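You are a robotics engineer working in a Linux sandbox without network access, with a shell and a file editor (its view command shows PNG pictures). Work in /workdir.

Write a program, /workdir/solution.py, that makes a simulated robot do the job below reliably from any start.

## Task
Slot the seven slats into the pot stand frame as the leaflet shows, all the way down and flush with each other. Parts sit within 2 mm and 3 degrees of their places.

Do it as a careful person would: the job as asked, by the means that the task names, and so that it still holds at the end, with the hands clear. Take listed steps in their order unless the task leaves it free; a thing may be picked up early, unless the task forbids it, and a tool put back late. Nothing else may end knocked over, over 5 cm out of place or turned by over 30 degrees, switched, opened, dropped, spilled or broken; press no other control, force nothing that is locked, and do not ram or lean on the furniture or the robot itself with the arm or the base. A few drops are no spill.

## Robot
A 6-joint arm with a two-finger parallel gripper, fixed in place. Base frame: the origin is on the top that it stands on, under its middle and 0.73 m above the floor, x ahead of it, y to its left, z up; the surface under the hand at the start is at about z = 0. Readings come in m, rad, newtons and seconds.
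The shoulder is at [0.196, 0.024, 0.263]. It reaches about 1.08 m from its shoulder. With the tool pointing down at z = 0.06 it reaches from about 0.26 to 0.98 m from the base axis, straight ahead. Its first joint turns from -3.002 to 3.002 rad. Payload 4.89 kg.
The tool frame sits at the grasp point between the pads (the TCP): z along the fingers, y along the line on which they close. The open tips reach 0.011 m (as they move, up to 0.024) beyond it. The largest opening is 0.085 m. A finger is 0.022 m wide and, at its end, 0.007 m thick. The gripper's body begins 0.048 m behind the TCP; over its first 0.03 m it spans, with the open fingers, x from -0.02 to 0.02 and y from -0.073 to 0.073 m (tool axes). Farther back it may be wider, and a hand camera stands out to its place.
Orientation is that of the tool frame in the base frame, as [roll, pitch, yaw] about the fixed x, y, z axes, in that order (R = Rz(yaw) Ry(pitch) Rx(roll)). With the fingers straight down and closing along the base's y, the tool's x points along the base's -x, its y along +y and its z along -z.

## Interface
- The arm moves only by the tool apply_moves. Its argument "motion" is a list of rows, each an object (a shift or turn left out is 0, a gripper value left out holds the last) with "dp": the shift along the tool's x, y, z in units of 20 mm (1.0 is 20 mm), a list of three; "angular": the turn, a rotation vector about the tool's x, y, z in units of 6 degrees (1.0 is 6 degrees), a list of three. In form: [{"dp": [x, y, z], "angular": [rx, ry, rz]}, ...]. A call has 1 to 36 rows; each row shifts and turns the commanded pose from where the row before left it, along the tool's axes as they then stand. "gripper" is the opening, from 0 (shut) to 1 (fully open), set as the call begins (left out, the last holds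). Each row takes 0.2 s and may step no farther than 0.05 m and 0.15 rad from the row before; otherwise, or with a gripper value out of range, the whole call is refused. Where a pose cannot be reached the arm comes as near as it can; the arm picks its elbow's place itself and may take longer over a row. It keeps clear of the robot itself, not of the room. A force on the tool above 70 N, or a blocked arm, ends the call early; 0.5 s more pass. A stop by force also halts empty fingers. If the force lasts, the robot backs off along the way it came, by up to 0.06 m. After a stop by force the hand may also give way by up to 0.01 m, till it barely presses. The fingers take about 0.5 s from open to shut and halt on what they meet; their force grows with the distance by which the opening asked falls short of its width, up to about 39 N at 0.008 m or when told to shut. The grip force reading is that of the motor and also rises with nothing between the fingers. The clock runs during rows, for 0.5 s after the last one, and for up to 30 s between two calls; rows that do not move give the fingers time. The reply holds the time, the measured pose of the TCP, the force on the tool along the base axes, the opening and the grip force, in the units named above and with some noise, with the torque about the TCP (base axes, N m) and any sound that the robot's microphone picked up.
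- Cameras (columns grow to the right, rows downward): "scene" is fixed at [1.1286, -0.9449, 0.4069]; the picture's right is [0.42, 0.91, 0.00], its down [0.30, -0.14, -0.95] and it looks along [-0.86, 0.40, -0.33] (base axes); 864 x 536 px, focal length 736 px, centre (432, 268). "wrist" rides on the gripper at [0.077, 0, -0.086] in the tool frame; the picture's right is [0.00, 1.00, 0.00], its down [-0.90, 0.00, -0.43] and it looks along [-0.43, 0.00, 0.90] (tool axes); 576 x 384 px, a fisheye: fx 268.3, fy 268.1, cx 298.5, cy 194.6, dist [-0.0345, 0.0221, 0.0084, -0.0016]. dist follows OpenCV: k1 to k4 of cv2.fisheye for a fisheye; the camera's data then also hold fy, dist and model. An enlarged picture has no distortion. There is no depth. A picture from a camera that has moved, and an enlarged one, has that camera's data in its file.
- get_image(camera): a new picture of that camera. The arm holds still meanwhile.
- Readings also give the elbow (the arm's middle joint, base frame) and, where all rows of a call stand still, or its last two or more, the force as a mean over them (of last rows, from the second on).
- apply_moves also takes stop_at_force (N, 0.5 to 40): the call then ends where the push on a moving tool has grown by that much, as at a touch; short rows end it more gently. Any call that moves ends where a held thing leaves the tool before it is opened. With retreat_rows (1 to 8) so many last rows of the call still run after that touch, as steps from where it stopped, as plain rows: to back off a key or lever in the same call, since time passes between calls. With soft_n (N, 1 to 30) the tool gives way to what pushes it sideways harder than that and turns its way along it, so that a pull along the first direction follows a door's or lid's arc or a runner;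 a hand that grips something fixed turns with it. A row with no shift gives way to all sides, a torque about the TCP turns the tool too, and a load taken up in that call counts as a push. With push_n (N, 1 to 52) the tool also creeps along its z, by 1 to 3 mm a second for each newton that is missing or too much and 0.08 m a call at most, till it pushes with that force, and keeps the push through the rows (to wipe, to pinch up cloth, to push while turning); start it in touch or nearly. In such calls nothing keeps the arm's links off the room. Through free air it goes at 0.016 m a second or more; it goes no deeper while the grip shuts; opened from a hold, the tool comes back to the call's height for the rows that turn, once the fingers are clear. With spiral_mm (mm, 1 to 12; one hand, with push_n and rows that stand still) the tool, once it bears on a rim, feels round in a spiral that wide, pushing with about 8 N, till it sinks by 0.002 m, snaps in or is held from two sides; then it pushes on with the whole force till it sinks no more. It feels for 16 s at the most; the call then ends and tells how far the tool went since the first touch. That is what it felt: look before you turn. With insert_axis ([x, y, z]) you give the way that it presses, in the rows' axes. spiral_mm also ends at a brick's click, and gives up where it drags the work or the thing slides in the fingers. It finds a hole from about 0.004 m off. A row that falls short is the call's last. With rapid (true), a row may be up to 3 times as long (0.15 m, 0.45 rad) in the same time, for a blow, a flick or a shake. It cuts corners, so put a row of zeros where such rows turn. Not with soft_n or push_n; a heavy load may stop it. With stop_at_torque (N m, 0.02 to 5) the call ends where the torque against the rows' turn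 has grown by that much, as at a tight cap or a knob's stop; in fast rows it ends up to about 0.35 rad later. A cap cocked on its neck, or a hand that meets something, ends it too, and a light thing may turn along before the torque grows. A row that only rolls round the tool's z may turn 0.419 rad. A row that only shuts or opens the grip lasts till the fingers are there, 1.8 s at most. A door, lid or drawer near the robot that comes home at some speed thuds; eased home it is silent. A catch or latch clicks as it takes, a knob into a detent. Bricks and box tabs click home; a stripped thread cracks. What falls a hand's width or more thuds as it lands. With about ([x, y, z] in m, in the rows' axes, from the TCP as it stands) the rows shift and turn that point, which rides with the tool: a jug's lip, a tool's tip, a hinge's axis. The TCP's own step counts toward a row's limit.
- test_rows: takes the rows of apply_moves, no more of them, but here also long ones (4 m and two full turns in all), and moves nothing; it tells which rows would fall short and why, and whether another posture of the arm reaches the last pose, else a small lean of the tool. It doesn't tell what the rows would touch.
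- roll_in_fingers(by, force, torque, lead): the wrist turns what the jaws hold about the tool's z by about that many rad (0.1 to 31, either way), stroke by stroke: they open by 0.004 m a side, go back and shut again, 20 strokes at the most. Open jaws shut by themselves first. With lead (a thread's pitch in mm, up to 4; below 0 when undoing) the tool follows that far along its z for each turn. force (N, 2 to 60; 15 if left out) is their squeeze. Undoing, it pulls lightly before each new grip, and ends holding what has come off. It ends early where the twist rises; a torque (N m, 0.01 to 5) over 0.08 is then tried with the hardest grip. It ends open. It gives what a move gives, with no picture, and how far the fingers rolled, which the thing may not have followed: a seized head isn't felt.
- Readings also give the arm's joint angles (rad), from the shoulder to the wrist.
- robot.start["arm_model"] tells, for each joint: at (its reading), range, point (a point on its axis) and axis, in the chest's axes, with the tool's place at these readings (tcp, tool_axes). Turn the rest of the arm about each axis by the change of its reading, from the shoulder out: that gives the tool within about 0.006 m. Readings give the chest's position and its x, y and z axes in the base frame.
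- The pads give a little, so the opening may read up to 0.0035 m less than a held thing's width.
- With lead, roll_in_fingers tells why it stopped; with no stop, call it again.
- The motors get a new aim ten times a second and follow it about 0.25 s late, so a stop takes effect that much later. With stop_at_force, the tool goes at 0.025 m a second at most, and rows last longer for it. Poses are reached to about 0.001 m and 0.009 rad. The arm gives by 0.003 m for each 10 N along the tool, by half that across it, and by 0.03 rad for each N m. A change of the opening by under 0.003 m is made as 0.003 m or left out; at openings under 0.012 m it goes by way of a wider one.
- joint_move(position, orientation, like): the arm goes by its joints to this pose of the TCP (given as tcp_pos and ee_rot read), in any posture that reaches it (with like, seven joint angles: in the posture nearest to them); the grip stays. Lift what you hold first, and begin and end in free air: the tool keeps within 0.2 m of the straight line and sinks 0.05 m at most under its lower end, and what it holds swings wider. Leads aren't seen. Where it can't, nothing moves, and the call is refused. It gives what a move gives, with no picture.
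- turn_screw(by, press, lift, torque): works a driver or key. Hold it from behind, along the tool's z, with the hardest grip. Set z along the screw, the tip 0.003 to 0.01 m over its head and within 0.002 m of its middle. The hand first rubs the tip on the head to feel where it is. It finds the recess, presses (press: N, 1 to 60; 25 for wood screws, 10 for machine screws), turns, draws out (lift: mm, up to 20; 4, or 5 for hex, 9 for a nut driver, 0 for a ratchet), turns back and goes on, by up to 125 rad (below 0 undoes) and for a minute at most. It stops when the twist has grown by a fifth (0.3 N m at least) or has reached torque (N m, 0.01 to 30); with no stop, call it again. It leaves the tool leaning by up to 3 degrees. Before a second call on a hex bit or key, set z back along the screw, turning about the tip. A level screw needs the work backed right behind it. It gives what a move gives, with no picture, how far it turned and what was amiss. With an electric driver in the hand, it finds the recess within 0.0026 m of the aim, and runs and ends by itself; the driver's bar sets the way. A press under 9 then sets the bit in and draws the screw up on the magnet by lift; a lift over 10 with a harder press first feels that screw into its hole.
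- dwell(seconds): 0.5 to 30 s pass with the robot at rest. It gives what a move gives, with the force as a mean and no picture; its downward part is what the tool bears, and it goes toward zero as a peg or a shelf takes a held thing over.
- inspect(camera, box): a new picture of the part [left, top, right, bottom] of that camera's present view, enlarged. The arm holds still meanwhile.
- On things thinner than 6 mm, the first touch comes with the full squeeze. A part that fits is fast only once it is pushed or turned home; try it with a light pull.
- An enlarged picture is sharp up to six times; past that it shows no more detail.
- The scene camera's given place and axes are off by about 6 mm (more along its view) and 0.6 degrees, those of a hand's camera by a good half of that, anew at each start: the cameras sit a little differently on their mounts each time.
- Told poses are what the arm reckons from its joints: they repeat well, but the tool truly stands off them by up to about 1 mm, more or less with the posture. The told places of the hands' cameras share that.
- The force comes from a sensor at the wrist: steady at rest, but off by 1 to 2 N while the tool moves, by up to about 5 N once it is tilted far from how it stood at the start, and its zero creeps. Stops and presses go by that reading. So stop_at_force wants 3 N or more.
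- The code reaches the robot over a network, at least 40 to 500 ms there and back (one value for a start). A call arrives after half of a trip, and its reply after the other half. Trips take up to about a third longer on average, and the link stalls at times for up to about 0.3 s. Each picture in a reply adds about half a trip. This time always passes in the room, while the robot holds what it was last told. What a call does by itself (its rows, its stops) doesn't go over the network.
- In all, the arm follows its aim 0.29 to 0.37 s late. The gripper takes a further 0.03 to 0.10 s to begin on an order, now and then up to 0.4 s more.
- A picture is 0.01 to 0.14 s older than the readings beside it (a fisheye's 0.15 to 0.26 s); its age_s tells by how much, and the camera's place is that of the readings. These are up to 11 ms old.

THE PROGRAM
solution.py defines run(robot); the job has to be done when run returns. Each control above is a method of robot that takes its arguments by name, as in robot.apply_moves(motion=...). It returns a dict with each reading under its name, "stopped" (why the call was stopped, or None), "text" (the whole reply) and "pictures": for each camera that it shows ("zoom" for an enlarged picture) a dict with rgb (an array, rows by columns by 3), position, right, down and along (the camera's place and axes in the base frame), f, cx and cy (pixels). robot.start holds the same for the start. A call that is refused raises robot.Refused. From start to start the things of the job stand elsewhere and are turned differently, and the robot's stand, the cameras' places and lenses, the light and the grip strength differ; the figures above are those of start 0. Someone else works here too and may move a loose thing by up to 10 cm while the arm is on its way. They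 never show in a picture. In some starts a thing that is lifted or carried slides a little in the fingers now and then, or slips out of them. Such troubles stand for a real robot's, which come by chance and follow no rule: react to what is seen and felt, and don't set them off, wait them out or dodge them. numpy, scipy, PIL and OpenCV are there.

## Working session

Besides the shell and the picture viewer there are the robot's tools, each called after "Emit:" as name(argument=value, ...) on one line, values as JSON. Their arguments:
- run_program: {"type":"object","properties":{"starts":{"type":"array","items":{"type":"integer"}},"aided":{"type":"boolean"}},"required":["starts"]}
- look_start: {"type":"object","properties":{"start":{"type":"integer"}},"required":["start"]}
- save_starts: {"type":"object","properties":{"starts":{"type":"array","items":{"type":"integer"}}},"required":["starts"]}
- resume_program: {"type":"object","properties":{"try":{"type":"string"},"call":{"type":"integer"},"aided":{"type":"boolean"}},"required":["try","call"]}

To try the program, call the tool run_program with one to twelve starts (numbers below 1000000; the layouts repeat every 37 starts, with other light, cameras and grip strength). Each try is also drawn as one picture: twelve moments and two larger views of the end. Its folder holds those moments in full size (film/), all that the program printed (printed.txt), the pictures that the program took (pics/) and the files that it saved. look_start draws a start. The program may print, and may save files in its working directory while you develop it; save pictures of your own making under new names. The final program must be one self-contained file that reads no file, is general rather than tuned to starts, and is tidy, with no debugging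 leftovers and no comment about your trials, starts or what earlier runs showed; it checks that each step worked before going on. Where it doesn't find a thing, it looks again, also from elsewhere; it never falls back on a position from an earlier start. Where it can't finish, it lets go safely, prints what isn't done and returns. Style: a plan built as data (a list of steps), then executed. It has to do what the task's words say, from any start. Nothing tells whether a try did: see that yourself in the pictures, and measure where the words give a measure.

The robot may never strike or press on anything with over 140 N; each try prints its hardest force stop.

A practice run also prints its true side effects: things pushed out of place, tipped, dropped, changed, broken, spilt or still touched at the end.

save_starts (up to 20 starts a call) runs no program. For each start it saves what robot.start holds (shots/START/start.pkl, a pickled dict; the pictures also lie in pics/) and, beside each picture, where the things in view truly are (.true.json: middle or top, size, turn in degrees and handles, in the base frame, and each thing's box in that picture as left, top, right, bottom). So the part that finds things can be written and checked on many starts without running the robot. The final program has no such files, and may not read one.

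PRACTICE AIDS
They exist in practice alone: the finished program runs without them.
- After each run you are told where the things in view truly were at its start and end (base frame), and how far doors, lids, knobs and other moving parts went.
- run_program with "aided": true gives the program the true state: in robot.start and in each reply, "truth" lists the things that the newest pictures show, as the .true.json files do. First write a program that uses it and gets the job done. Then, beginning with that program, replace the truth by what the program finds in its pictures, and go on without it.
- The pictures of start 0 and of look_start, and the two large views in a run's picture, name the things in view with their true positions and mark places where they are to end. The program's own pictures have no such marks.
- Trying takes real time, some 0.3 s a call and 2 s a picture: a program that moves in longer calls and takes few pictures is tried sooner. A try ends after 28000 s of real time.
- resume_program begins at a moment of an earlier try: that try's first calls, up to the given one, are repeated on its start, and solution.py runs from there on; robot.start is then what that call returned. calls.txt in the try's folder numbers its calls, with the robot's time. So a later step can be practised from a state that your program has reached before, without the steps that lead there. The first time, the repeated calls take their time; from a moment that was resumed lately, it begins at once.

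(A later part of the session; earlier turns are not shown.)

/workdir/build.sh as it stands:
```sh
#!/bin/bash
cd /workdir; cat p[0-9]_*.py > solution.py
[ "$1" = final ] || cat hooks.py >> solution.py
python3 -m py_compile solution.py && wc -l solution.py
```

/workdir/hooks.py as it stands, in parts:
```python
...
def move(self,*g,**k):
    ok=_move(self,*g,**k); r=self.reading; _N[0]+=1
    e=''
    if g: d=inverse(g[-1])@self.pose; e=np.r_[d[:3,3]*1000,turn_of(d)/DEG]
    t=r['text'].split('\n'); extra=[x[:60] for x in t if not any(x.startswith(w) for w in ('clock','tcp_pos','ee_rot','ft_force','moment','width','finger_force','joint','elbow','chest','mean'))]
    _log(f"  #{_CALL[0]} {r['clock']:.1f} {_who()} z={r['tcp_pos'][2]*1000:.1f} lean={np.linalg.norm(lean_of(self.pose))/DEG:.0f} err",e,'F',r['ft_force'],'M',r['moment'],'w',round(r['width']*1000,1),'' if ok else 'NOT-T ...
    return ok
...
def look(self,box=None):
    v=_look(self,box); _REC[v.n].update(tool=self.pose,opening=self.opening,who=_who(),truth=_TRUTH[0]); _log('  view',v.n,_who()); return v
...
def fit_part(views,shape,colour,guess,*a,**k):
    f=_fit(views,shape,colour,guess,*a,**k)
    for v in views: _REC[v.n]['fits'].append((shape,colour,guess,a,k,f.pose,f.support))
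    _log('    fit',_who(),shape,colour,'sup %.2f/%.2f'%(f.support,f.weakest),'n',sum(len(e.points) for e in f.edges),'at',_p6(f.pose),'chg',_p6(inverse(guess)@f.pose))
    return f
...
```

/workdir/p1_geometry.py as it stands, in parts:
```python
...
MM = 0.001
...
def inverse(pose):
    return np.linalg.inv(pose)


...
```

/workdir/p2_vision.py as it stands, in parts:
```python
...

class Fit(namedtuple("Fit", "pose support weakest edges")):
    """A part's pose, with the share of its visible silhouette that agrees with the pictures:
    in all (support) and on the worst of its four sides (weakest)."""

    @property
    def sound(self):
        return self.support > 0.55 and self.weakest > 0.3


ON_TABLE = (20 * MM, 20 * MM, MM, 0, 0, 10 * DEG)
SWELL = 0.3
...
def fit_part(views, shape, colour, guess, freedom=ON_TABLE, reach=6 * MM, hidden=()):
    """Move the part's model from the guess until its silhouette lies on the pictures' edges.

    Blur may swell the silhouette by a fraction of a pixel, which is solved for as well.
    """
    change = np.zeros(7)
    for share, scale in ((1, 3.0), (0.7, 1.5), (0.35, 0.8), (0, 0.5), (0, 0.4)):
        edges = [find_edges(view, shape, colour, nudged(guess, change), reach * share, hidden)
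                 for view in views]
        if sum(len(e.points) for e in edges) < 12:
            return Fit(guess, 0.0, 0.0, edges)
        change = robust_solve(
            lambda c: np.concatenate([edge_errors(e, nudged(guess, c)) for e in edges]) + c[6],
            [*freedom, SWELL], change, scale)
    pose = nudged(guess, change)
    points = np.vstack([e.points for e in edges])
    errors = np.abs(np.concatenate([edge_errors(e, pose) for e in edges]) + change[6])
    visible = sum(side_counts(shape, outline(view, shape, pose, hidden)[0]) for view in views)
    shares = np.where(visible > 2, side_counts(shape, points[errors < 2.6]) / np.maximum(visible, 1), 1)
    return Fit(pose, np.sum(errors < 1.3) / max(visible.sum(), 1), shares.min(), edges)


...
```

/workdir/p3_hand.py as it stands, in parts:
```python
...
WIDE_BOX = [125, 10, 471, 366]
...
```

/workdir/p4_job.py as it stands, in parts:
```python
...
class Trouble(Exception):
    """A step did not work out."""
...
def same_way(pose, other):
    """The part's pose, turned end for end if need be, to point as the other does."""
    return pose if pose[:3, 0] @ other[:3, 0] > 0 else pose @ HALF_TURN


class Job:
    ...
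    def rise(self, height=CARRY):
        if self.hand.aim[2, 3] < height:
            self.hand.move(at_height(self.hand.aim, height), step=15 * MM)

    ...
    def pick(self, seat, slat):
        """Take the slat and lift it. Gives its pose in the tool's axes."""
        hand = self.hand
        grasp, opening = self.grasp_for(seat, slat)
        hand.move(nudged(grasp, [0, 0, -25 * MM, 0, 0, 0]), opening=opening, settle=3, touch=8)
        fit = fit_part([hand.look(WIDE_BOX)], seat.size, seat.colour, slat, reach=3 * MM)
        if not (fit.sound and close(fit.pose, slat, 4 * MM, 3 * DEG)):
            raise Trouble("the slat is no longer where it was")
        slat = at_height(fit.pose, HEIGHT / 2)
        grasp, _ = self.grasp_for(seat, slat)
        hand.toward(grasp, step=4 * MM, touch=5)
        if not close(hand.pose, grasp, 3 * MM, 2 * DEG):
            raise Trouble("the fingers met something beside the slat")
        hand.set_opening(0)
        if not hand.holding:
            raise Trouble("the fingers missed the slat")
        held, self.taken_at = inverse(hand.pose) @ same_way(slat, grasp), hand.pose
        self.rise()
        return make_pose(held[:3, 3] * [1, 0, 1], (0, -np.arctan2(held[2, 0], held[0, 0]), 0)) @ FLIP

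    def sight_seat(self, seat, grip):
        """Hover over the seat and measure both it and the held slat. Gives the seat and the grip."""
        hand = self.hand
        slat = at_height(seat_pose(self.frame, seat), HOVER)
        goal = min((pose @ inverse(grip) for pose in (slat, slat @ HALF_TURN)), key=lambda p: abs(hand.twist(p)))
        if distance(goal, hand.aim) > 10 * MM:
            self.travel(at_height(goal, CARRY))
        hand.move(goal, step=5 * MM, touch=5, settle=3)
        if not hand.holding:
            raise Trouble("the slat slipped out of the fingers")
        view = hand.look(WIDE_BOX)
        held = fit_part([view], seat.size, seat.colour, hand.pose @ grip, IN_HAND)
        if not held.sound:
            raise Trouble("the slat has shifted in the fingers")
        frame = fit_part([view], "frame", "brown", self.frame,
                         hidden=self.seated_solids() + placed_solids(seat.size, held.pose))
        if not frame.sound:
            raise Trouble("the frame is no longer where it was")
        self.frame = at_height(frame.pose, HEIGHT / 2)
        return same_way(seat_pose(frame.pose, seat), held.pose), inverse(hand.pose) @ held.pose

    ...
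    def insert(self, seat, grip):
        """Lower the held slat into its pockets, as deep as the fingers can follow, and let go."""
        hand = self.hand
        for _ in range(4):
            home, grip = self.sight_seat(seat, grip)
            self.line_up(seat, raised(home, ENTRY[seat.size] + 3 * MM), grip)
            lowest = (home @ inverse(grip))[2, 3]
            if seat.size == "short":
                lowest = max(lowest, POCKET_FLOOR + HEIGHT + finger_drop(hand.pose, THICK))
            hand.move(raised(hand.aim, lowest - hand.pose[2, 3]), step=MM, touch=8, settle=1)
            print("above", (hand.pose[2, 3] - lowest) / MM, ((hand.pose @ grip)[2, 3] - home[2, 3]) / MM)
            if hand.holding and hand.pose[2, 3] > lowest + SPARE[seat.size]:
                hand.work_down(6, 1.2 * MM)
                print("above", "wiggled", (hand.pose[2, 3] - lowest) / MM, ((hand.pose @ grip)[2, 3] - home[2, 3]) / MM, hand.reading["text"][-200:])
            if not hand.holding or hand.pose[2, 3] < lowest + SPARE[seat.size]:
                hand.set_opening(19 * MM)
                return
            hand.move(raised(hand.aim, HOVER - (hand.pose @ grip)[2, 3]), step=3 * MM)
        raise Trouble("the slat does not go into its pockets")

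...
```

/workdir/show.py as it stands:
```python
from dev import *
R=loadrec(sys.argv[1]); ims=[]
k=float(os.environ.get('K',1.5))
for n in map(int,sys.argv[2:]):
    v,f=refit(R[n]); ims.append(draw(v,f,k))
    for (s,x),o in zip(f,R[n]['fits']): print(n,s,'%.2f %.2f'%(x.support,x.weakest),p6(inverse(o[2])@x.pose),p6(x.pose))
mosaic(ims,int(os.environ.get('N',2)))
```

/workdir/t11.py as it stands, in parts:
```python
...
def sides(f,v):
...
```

Emit:
run_program(starts=[0,2,4,5,6,7,8,9], aided=true)

```text
start 0: the program ran to its end; ended at 598 s after 238 calls; force stops 0; side effects: none; picture: runs/016_start0/film.png
truly, at the start (base frame, m): pot stand frame middle [0.314, -0.728, 0.01], turned 131.0 degrees; long pale slat middle [0.449, -0.855, 0.01], turned -141.0 degrees; long red slat middle [0.463, -0.767, 0.01], turned -141.0 degrees; long pale slat middle [0.5, -0.878, 0.01], turned -136.0 degrees; short red slat middle [0.205, -0.599, 0.01], turned 34.0 degrees; short pale slat middle [0.172, -0.481, 0.01], turned 140.0 degrees; short pale slat middle [0.278, -0.401, 0.01], turned -51.0 degrees; short red slat middle [0.394, -0.578, 0.01], turned 87.0 degrees; yellow network plug middle [0.099, -0.458, 0.007], turned -135.0 degrees; blue network plug middle [0.181, -0.362, 0.007], turned -135.0 degrees; pot stand leaflet middle [0.115, -0.842, 0.133], turned 136.0 degrees; black round plug middle [0.075, -0.316, 0.007], turned -135.0 degrees
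truly, at the end (base frame, m): pot stand frame middle [0.315, -0.729, 0.01], turned 131.0 degrees; long pale slat middle [0.288, -0.753, 0.018], turned -49.0 degrees; long red slat middle [0.315, -0.73, 0.018], turned -49.0 degrees; long pale slat middle [0.342, -0.706, 0.018], turned -49.0 degrees; short red slat middle [0.28, -0.689, 0.018], turned 41.0 degrees; short pale slat middle [0.327, -0.743, 0.018], turned 41.0 degrees; short pale slat middle [0.303, -0.716, 0.018], turned -139.0 degrees; short red slat middle [0.394, -0.578, 0.01], turned 86.0 degrees; pot stand leaflet middle [0.115, -0.842, 0.133], turned 136.0 degrees; yellow network plug middle [0.099, -0.458, 0.007], turned -135.0 degrees
TROUBLE place [Seat(size='short', colour='red', offset=-0.054000000000000006)] the slat has shifted in the fingers
TROUBLE place [Seat(size='short', colour='red', offset=-0.054000000000000006)] the slat has shifted in the fingers
TROUBLE place [Seat(size='short', colour='red', offset=-0.054000000000000006)] the slat has shifted in the fingers

start 2: the program ran to its end; ended at 379 s after 183 calls; force stops 0; side effects: none; picture: runs/016_start2/film.png
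truly, at the start (base frame, m): pot stand frame middle [0.3, -0.673, 0.01], turned -39.0 degrees; long pale slat middle [0.449, -0.842, 0.01], turned 48.0 degrees; long red slat middle [0.429, -0.731, 0.01], turned -136.0 degrees; long pale slat middle [0.611, -0.722, 0.01], turned -120.0 degrees; short red slat middle [0.243, -0.461, 0.01], turned 43.0 degrees; short pale slat middle [0.413, -0.549, 0.01], turned 61.0 degrees; short pale slat middle [0.245, -0.372, 0.01], turned -142.0 degrees; short red slat middle [0.269, -0.494, 0.01], turned 34.0 degrees; blue network plug middle [0.145, -0.326, 0.007], turned -135.0 degrees
truly, at the end (base frame, m): pot stand frame middle [0.3, -0.673, 0.01], turned -39.0 degrees; long pale slat middle [0.277, -0.701, 0.018], turned 141.0 degrees; long red slat middle [0.299, -0.673, 0.018], turned -40.0 degrees; long pale slat middle [0.322, -0.645, 0.018], turned -39.0 degrees; short red slat middle [0.258, -0.639, 0.018], turned 50.0 degrees; short pale slat middle [0.313, -0.685, 0.018], turned 51.0 degrees; short pale slat middle [0.286, -0.662, 0.018], turned 50.0 degrees; short red slat middle [0.341, -0.707, 0.018], turned 51.0 degrees; pot stand leaflet middle [0.093, -0.773, 0.133], turned 134.0 degrees; yellow network plug middle [0.063, -0.422, 0.007], turned -135.0 degrees; blue network plug middle [0.145, -0.326, 0.007], turned -135.0 degrees
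truly, parts that move: safe three key slides from 0 (shut) to 2 (open) mm: -0 at the start, -0 to -0 on the way, -0 at the end; safe two key slides from 0 (shut) to 2 (open) mm: -0 at the start, -0 to -0 on the way, -0 at the end; safe one key slides from 0 (shut) to 2 (open) mm: -0 at the start, -0 to -0 on the way, -0 at the end; safe six key slides from 0 (shut) to 2 (open) mm: -0 at the start, -0 to -0 on the way, -0 at the end; safe five key slides from 0 (shut) to 2 (open) mm: -0 at the start, -0 to -0 on the way, -0 at the end; safe four key slides from 0 (shut) to 2 (open) mm: -0 at the start, -0 to -0 on the way, -0 at the end; safe nine key slides from 0 (shut) to 2 (open) mm: -0 at the start, -0 to -0 on the way, -0 at the end; guest safe door turns from 0 (shut) to 92 (open) degrees: 0 at the start, 0 to 0 on the way, 0 at the end
TROUBLE place [Seat(size='short', colour='pale', offset=0.018000000000000002)] the slat is no longer where it was

start 4: the program ran to its end; ended at 404 s after 167 calls; force stops 0; side effects: none; picture: runs/016_start4/film.png
truly, at the start (base frame, m): pot stand frame middle [0.312, -0.669, 0.01], turned 136.0 degrees; long pale slat middle [0.402, -0.776, 0.01], turned -151.0 degrees; long red slat middle [0.436, -0.877, 0.01], turned 38.0 degrees; long pale slat middle [0.2, -0.722, 0.01], turned -43.0 degrees; short red slat middle [0.211, -0.361, 0.01], turned 60.0 degrees; short pale slat middle [0.398, -0.525, 0.01], turned -163.0 degrees; short pale slat middle [0.143, -0.548, 0.01], turned 43.0 degrees; short red slat middle [0.539, -0.638, 0.01], turned 128.0 degrees; blue network plug middle [0.145, -0.326, 0.007], turned -135.0 degrees
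truly, at the end (base frame, m): pot stand frame middle [0.314, -0.67, 0.01], turned 136.0 degrees; long pale slat middle [0.338, -0.644, 0.018], turned -44.0 degrees; long red slat middle [0.314, -0.671, 0.018], turned 136.0 degrees; long pale slat middle [0.289, -0.696, 0.018], turned -44.0 degrees; short red slat middle [0.274, -0.633, 0.018], turned 46.0 degrees; short pale slat middle [0.326, -0.683, 0.018], turned 46.0 degrees; short pale slat middle [0.301, -0.658, 0.018], turned 46.0 degrees; short red slat middle [0.353, -0.708, 0.018], turned 47.0 degrees; pot stand leaflet middle [0.063, -0.795, 0.133], turned 140.0 degrees; yellow network plug middle [0.063, -0.422, 0.007], turned -135.0 degrees; blue network plug middle [0.145, -0.326, 0.007], turned -135.0 degrees

start 5: the program ran to its end; ended at 362 s after 161 calls; force stops 0; side effects: none; picture: runs/016_start5/film.png
truly, at the start (base frame, m): pot stand frame middle [0.283, -0.724, 0.01], turned 145.0 degrees; long pale slat middle [0.576, -0.779, 0.01], turned 150.0 degrees; long red slat middle [0.401, -0.82, 0.01], turned -135.0 degrees; long pale slat middle [0.484, -0.877, 0.01], turned -151.0 degrees; short red slat middle [0.18, -0.619, 0.01], turned 43.0 degrees; short pale slat middle [0.422, -0.574, 0.01], turned 53.0 degrees; short pale slat middle [0.334, -0.513, 0.01], turned 151.0 degrees; short red slat middle [0.503, -0.687, 0.01], turned -137.0 degrees; blue network plug middle [0.181, -0.432, 0.007], turned -135.0 degrees; yellow network plug middle [0.099, -0.529, 0.007], turned -135.0 degrees; black round plug middle [0.075, -0.387, 0.007], turned -135.0 degrees
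truly, at the end (base frame, m): pot stand frame middle [0.284, -0.723, 0.01], turned 145.0 degrees; long pale slat middle [0.263, -0.753, 0.018], turned 145.0 degrees; long red slat middle [0.283, -0.724, 0.018], turned -35.0 degrees; long pale slat middle [0.304, -0.694, 0.018], turned -34.0 degrees; short red slat middle [0.328, -0.754, 0.018], turned 55.0 degrees; short pale slat middle [0.298, -0.734, 0.018], turned 55.0 degrees; short pale slat middle [0.269, -0.713, 0.018], turned 56.0 degrees; short red slat middle [0.239, -0.693, 0.018], turned -125.0 degrees; pot stand leaflet middle [0.187, -0.965, 0.133], turned 125.0 degrees; yellow network plug middle [0.099, -0.529, 0.007], turned -135.0 degrees; blue network plug middle [0.181, -0.432, 0.007], turned -135.0 degrees; black round plug middle [0.075, -0.387, 0.007], turned -135.0 degrees; white usb plug middle [0.017, -0.388, 0.007], turned -135.0 degrees

start 6: the program ran to its end; ended at 378 s after 167 calls; force stops 0; side effects: none; picture: runs/016_start6/film.png
truly, at the start (base frame, m): pot stand frame middle [0.278, -0.743, 0.01], turned -39.0 degrees; long pale slat middle [0.492, -0.821, 0.01], turned -137.0 degrees; long red slat middle [0.443, -0.821, 0.01], turned 42.0 degrees; long pale slat middle [0.529, -0.832, 0.01], turned -132.0 degrees; short red slat middle [0.133, -0.647, 0.01], turned -103.0 degrees; short pale slat middle [0.431, -0.529, 0.01], turned -176.0 degrees; short pale slat middle [0.174, -0.512, 0.01], turned -134.0 degrees; short red slat middle [0.362, -0.626, 0.01], turned 111.0 degrees; blue network plug middle [0.145, -0.397, 0.007], turned -135.0 degrees
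truly, at the end (base frame, m): pot stand frame middle [0.279, -0.744, 0.01], turned -38.0 degrees; long pale slat middle [0.301, -0.716, 0.018], turned -38.0 degrees; long red slat middle [0.279, -0.744, 0.018], turned 142.0 degrees; long pale slat middle [0.257, -0.773, 0.018], turned -38.0 degrees; short red slat middle [0.237, -0.711, 0.018], turned -128.0 degrees; short pale slat middle [0.293, -0.756, 0.018], turned 52.0 degrees; short pale slat middle [0.265, -0.733, 0.018], turned -128.0 degrees; short red slat middle [0.322, -0.778, 0.018], turned 52.0 degrees; pot stand leaflet middle [0.081, -0.899, 0.133], turned 139.0 degrees; yellow network plug middle [0.063, -0.493, 0.007], turned -135.0 degrees; blue network plug middle [0.145, -0.397, 0.007], turned -135.0 degrees
truly, parts that move: safe three key slides from 0 (shut) to 2 (open) mm: -0 at the start, -0 to -0 on the way, -0 at the end

start 7: the program ran to its end; ended at 338 s after 168 calls; force stops 0; side effects: none; picture: runs/016_start7/film.png
truly, at the start (base frame, m): pot stand frame middle [0.307, -0.685, 0.01], turned -140.0 degrees; long pale slat middle [0.491, -0.827, 0.01], turned -131.0 degrees; long red slat middle [0.391, -0.795, 0.01], turned -153.0 degrees; long pale slat middle [0.47, -0.799, 0.01], turned -136.0 degrees; short red slat middle [0.178, -0.557, 0.01], turned 140.0 degrees; short pale slat middle [0.388, -0.486, 0.01], turned -106.0 degrees; short pale slat middle [0.27, -0.372, 0.01], turned -31.0 degrees; short red slat middle [0.525, -0.568, 0.01], turned -75.0 degrees; blue network plug middle [0.181, -0.362, 0.007], turned -135.0 degrees; yellow network plug middle [0.099, -0.458, 0.007], turned -135.0 degrees; black round plug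 middle [0.075, -0.316, 0.007], turned -135.0 degrees; white usb plug middle [0.017, -0.317, 0.007], turned -135.0 degrees
truly, at the end (base frame, m): pot stand frame middle [0.306, -0.685, 0.01], turned -140.0 degrees; long pale slat middle [0.33, -0.713, 0.018], turned -140.0 degrees; long red slat middle [0.307, -0.685, 0.018], turned -140.0 degrees; long pale slat middle [0.283, -0.658, 0.018], turned -140.0 degrees; short red slat middle [0.348, -0.65, 0.018], turned 131.0 degrees; short pale slat middle [0.293, -0.697, 0.018], turned -50.0 degrees; short pale slat middle [0.32, -0.674, 0.018], turned -50.0 degrees; short red slat middle [0.265, -0.72, 0.018], turned -49.0 degrees; pot stand leaflet middle [0.112, -0.833, 0.133], turned 137.0 degrees; yellow network plug middle [0.099, -0.458, 0.007], turned -135.0 degrees; blue network plug middle [0.181, -0.362, 0.007], turned -135.0 degrees

start 8: the program ran to its end; ended at 355 s after 165 calls; force stops 0; side effects: none; picture: runs/016_start8/film.png
truly, at the start (base frame, m): pot stand frame middle [0.29, 0.739, 0.01], turned 158.0 degrees; long pale slat middle [0.252, 0.89, 0.01], turned -171.0 degrees; long red slat middle [0.131, 0.864, 0.01], turned -80.0 degrees; long pale slat middle [0.349, 0.939, 0.01], turned -3.0 degrees; short red slat middle [0.355, 0.466, 0.01], turned 131.0 degrees; short pale slat middle [0.374, 0.589, 0.01], turned -11.0 degrees; short pale slat middle [0.134, 0.466, 0.01], turned 118.0 degrees; short red slat middle [0.202, 0.578, 0.01], turned 27.0 degrees; yellow network plug middle [0.304, 0.343, 0.007], turned 0.0 degrees; black round plug middle [0.22, 0.227, 0.007], turned 0.0 degrees; white usb plug middle [0.262, 0.186, 0.007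], turned 0.0 degrees; blue network plug middle [0.178, 0.333, 0.007], turned 0.0 degrees; wiring chart middle [0.584, 0.11, 0.133], turned -90.0 degrees
truly, at the end (base frame, m): pot stand frame middle [0.29, 0.741, 0.01], turned 158.0 degrees; long pale slat middle [0.276, 0.708, 0.018], turned -22.0 degrees; long red slat middle [0.29, 0.741, 0.018], turned -22.0 degrees; long pale slat middle [0.304, 0.774, 0.018], turned 158.0 degrees; short red slat middle [0.24, 0.761, 0.018], turned 68.0 degrees; short pale slat middle [0.307, 0.734, 0.018], turned 68.0 degrees; short pale slat middle [0.273, 0.748, 0.018], turned 68.0 degrees; short red slat middle [0.34, 0.72, 0.018], turned 68.0 degrees; pot stand leaflet middle [0.575, 0.682, 0.133], turned -87.0 degrees; yellow network plug middle [0.304, 0.343, 0.007], turned 0.0 degrees; blue network plug middle [0.178, 0.333, 0.007], turned 0.0 degrees
truly, parts that move: safe three key slides from 0 (shut) to 2 (open) mm: -0 at the start, -0 to -0 on the way, -0 at the end

start 9: the program ran to its end; ended at 326 s after 168 calls; force stops 0; side effects: none; picture: runs/016_start9/film.png
truly, at the start (base frame, m): pot stand frame middle [0.365, -0.681, 0.01], turned 50.0 degrees; long pale slat middle [0.606, -0.652, 0.01], turned 113.0 degrees; long red slat middle [0.47, -0.795, 0.01], turned -103.0 degrees; long pale slat middle [0.526, -0.863, 0.01], turned -138.0 degrees; short red slat middle [0.525, -0.513, 0.01], turned 165.0 degrees; short pale slat middle [0.219, -0.601, 0.01], turned -116.0 degrees; short pale slat middle [0.275, -0.447, 0.01], turned 31.0 degrees; short red slat middle [0.409, -0.515, 0.01], turned 143.0 degrees; pot stand leaflet middle [0.143, -0.792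, 0.133], turned 134.0 degrees; wiring chart middle [-0.229, -0.455, 0.133], turned 135.0 degrees
truly, at the end (base frame, m): pot stand frame middle [0.364, -0.683, 0.01], turned 50.0 degrees; long pale slat middle [0.336, -0.66, 0.018], turned 50.0 degrees; long red slat middle [0.364, -0.683, 0.018], turned -130.0 degrees; long pale slat middle [0.392, -0.706, 0.018], turned -130.0 degrees; short red slat middle [0.398, -0.641, 0.018], turned 141.0 degrees; short pale slat middle [0.353, -0.697, 0.018], turned -40.0 degrees; short pale slat middle [0.375, -0.669, 0.018], turned 140.0 degrees; short red slat middle [0.33, -0.725, 0.018], turned 141.0 degrees; pot stand leaflet middle [0.143, -0.792, 0.133], turned 134.0 degrees; yellow network plug middle [0.134, -0.423, 0.007], turned -135.0 degrees; blue network plug middle [0.216, -0.326, 0.007], turned -135.0 degrees
```

```bash
cd /workdir && for r in runs/016_*; do echo $r; grep -h ">> above\|>> proud" $r/log.txt | awk '{if($2=="proud") printf "P%.1f | ",$3; else if($3=="wiggled") printf "W(%.1f,%.1f) ",$4,$5; else printf "(%.1f,%.1f) ",$3,$4}'; echo; grep -h "fit sight_seat \(short\|long\)" $r/log.txt | awk '{printf "%s ",$6}'; echo; done; grep -B3 "shifted" runs/016_start0/log.txt | cut -c1-200; grep -h -A1 wiggled runs/016_*/log.txt | head -5
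```

```text
runs/016_start0
(0.4,0.4) P-0.3 | (5.9,5.9) W(-0.2,-0.2) P-0.5 | (5.1,5.1) W(0.6,0.6) P-0.5 | (9.8,17.7) W(-0.2,7.7) P-0.3 | (-0.1,7.3) P-0.5 | (2.1,10.4) P-0.5 | 
0.77/0.85 0.84/0.95 0.74/0.88 0.74/0.71 0.76/0.73 0.80/0.79 0.80/0.25 0.79/0.25 0.76/0.25 
runs/016_start2
(-0.1,-0.1) P-0.4 | (0.4,0.4) P-0.6 | (4.7,4.7) P-0.3 | (-0.2,7.8) P-0.5 | (-0.0,7.9) P-0.5 | (-0.1,7.1) P-0.4 | (-0.2,7.8) P-0.6 | 
0.86/1.00 0.82/0.94 0.85/0.98 0.75/0.75 0.68/0.70 0.80/0.80 0.85/0.85 
runs/016_start4
(0.2,0.2) P-0.4 | (0.4,0.4) P0.0 | (10.1,10.1) W(-0.9,-0.9) P-0.2 | (0.5,7.4) P-0.1 | (3.2,10.7) W(-0.0,7.5) P-0.1 | (2.9,10.5) W(0.1,7.7) P-0.2 | (0.2,8.5) P-0.1 | 
0.83/0.88 0.76/0.86 0.86/1.00 0.76/0.78 0.79/0.80 0.83/0.82 0.91/0.86 
runs/016_start5
(9.7,9.7) W(-0.6,-0.6) P-0.4 | (0.5,0.5) P-0.3 | (0.2,0.2) P-0.2 | (0.1,8.9) P-0.6 | (0.3,7.2) P-0.5 | (0.6,8.5) P-0.3 | (1.3,8.4) P-0.3 | 
0.86/1.00 0.85/0.83 0.84/0.78 0.73/0.70 0.77/0.74 0.77/0.78 0.81/0.75 
runs/016_start6
(10.4,10.4) W(0.1,0.1) P-0.1 | (-0.1,-0.1) P-0.1 | (-0.1,-0.1) P-0.2 | (1.7,9.1) P-0.1 | (0.5,8.4) P-0.2 | (0.1,8.3) P-0.1 | (1.2,8.7) P-0.1 | 
0.82/0.89 0.89/0.91 0.82/0.98 0.76/0.75 0.79/0.79 0.82/0.81 0.86/0.83 
runs/016_start7
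(0.2,0.2) P0.1 | (0.1,0.1) P-0.1 | (0.2,0.2) P-0.1 | (0.4,8.4) P-0.1 | (10.1,17.8) W(0.2,7.9) P-0.2 | (1.7,11.0) P0.1 | (1.6,11.2) P-0.1 | 
0.82/1.00 0.75/1.00 0.76/0.97 0.72/0.78 0.69/0.73 0.76/0.77 0.82/0.85 
runs/016_start8
(10.0,10.0) W(0.2,0.2) P-0.5 | (0.7,0.7) P-0.5 | (0.4,0.5) P-0.5 | (-0.3,6.6) P-0.6 | (-0.3,5.5) P-0.4 | (0.2,7.5) P-0.6 | (2.2,8.3) P-0.6 | 
0.87/0.99 0.80/0.82 0.90/0.89 0.72/0.69 0.74/0.70 0.72/0.73 0.73/0.74 
runs/016_start9
(10.6,10.6) W(-0.2,-0.2) P-0.0 | (-0.0,-0.0) P-0.1 | (-0.4,-0.4) P-0.2 | (1.9,10.1) P0.1 | (3.5,10.8) W(0.4,7.7) P-0.0 | (1.1,9.2) P-0.1 | (0.7,8.7) P-0.0 | 
0.79/1.00 0.72/0.89 0.78/0.98 0.71/0.79 0.71/0.71 0.77/0.77 0.75/0.75 
      TRUE short red slat [352, -770, 45] 41.0 1 [0.035, 0.055]
  view 35 sight_seat
    fit sight_seat short red sup 0.80/0.25 n 107 at [ 351.32 -769.88   44.82   -0.63    0.11   40.58] chg [ 1.55  0.36 -0.08 -0.03  0.23 -0.22]
>> TROUBLE place [Seat(size='short', colour='red', offset=-0.054000000000000006)] the slat has shifted in the fingers
--
      TRUE short red slat [349, -769, 45] 41.0 0 [0.035, 0.055]
  view 46 sight_seat
    fit sight_seat short red sup 0.79/0.25 n 107 at [ 348.85 -768.95   45.23   -0.42    0.21   40.47] chg [ 0.46  0.37 -0.17 -0.04  0.44 -0.26]
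>> TROUBLE place [Seat(size='short', colour='red', offset=-0.054000000000000006)] the slat has shifted in the fingers
--
      TRUE short red slat [349, -770, 45] 41.0 1 [0.035, 0.055]
  view 57 sight_seat
    fit sight_seat short red sup 0.76/0.25 n 105 at [ 348.81 -770.1    44.9    -0.64    0.49   40.41] chg [ 1.11  0.41 -0.   -0.04  0.55 -0.26]
>> TROUBLE place [Seat(size='short', colour='red', offset=-0.054000000000000006)] the slat has shifted in the fingers
>> above wiggled -0.22421676348471226 -0.22158091189929813 w: [0.1089, -0.347, 0.5029]
joints allow a turn about the tool's z of: [3.665, -2.443]
--
>> above wiggled 0.6011575109406975 0.600577335281547 w: [0.1321, -0.3262, 0.526]
joints allow a turn about the tool's z of: [3.491, -2.443]
```

```bash
cd /workdir && K=1.5 python3 show.py 016_start0 35 31
```

```text
35 short 0.80 0.25 [ 1.55  0.36 -0.08 -0.03  0.23 -0.22] [ 351.32 -769.88   44.82   -0.63    0.11   40.58]
31 short 0.80 0.79 [ 1.61  0.39  0.97 -0.02  0.82 -0.37] [ 279.91 -687.4    43.57   -0.62    0.82   40.13]
31 frame 0.96 0.92 [-0.12 -0.07  0.01  0.    0.    0.09] [ 314.49 -729.89   10.01    0.      0.    130.91]
```

View /workdir/viz/a.png

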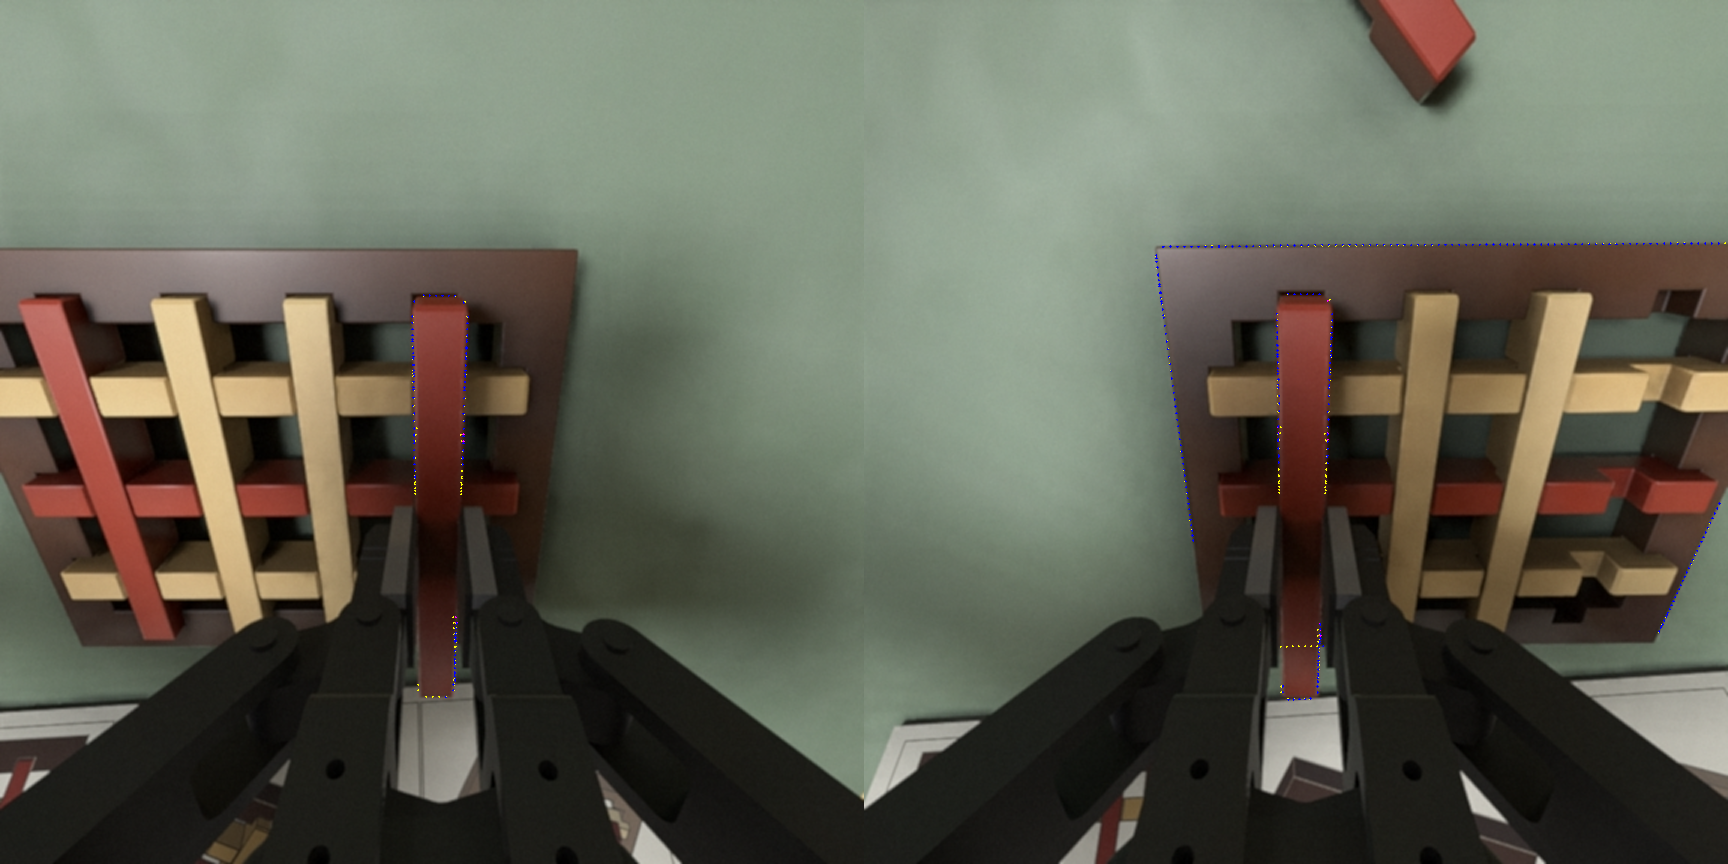

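```bash
cd /workdir && python3 - <<'E'
s=open('p2_vision.py').read()
old=s[s.index('class Fit('):s.index('ON_TABLE =')]
new='''class Fit(namedtuple("Fit", "pose support sides edges")):
    """A part's pose, with the share of its visible silhouette that agrees with the pictures:
    in all (support) and at its back end, its front end and its two flanks (sides)."""

    @property
    def sound(self):
        return self.sound_in_front and self.sides[0] > 0.3

    @property
    def sound_in_front(self):
        return self.support > 0.55 and min(self.sides[1:]) > 0.3


'''
s=s.replace(old,new)
s=s.replace("return Fit(guess, 0.0, 0.0, edges)","return Fit(guess, 0.0, np.zeros(4), edges)")
s=s.replace("max(visible.sum(), 1), shares.min(), edges)","max(visible.sum(), 1), shares, edges)")
open('p2_vision.py','w').write(s)
s=open('p4_job.py').read()
s=s.replace('''        fit = fit_part([hand.look(WIDE_BOX)], seat.size, seat.colour, slat, reach=3 * MM)
        if not (fit.sound and''','''        slat = same_way(slat, grasp)
        fit = fit_part([hand.look(WIDE_BOX)], seat.size, seat.colour, slat, reach=3 * MM)
        if not (fit.sound_in_front and''')
s=s.replace('''inverse(hand.pose) @ same_way(slat, grasp), hand.pose
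        self.rise()
''','''inverse(hand.pose) @ slat, hand.pose
        self.rise()
        if not hand.holding:
            raise Trouble("the slat slipped out of the fingers")
''')
s=s.replace("if not held.sound:","if not held.sound_in_front:")
s=s.replace(', hand.reading["text"][-200:])',')')
open('p4_job.py','w').write(s)
s=open('hooks.py').read()
s=s.replace("'sup %.2f/%.2f'%(f.support,f.weakest)","'sup %.2f'%f.support,f.sides")
s=s.replace("'joint','elbow','chest','mean'))]","'joint','elbow','chest','mean'))]; extra=[x for x in extra if not x.startswith('stopped in row') or 'force on' not in x]").replace("x[:60] for x in t","x[:90] for x in t")
open('hooks.py','w').write(s)
s=open('show.py').read()
s=s.replace("'%.2f %.2f'%(x.support,x.weakest)","'%.2f'%x.support,x.sides")
open('show.py','w').write(s)
E
./build.sh
cat > stat.sh <<'E'
#!/bin/bash
for r in /workdir/runs/$1*; do echo -n "$(basename $r) "; grep -h ">> above\|>> proud" $r/log.txt | awk '{if($2=="proud") printf "P%.1f | ",$3; else if($3=="wiggled") printf "W(%.1f,%.1f) ",$4,$5; else printf "(%.1f,%.1f) ",$3,$4}'; echo; grep -h "NOT-THERE \[\|left the tool" $r/log.txt | awk '{printf "    %s %s %s %s ",$1,$2,$3,$4; print substr($0,index($0,"NOT-THERE"))}'; done
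E
chmod +x stat.sh
```

```text
1023 solution.py
```

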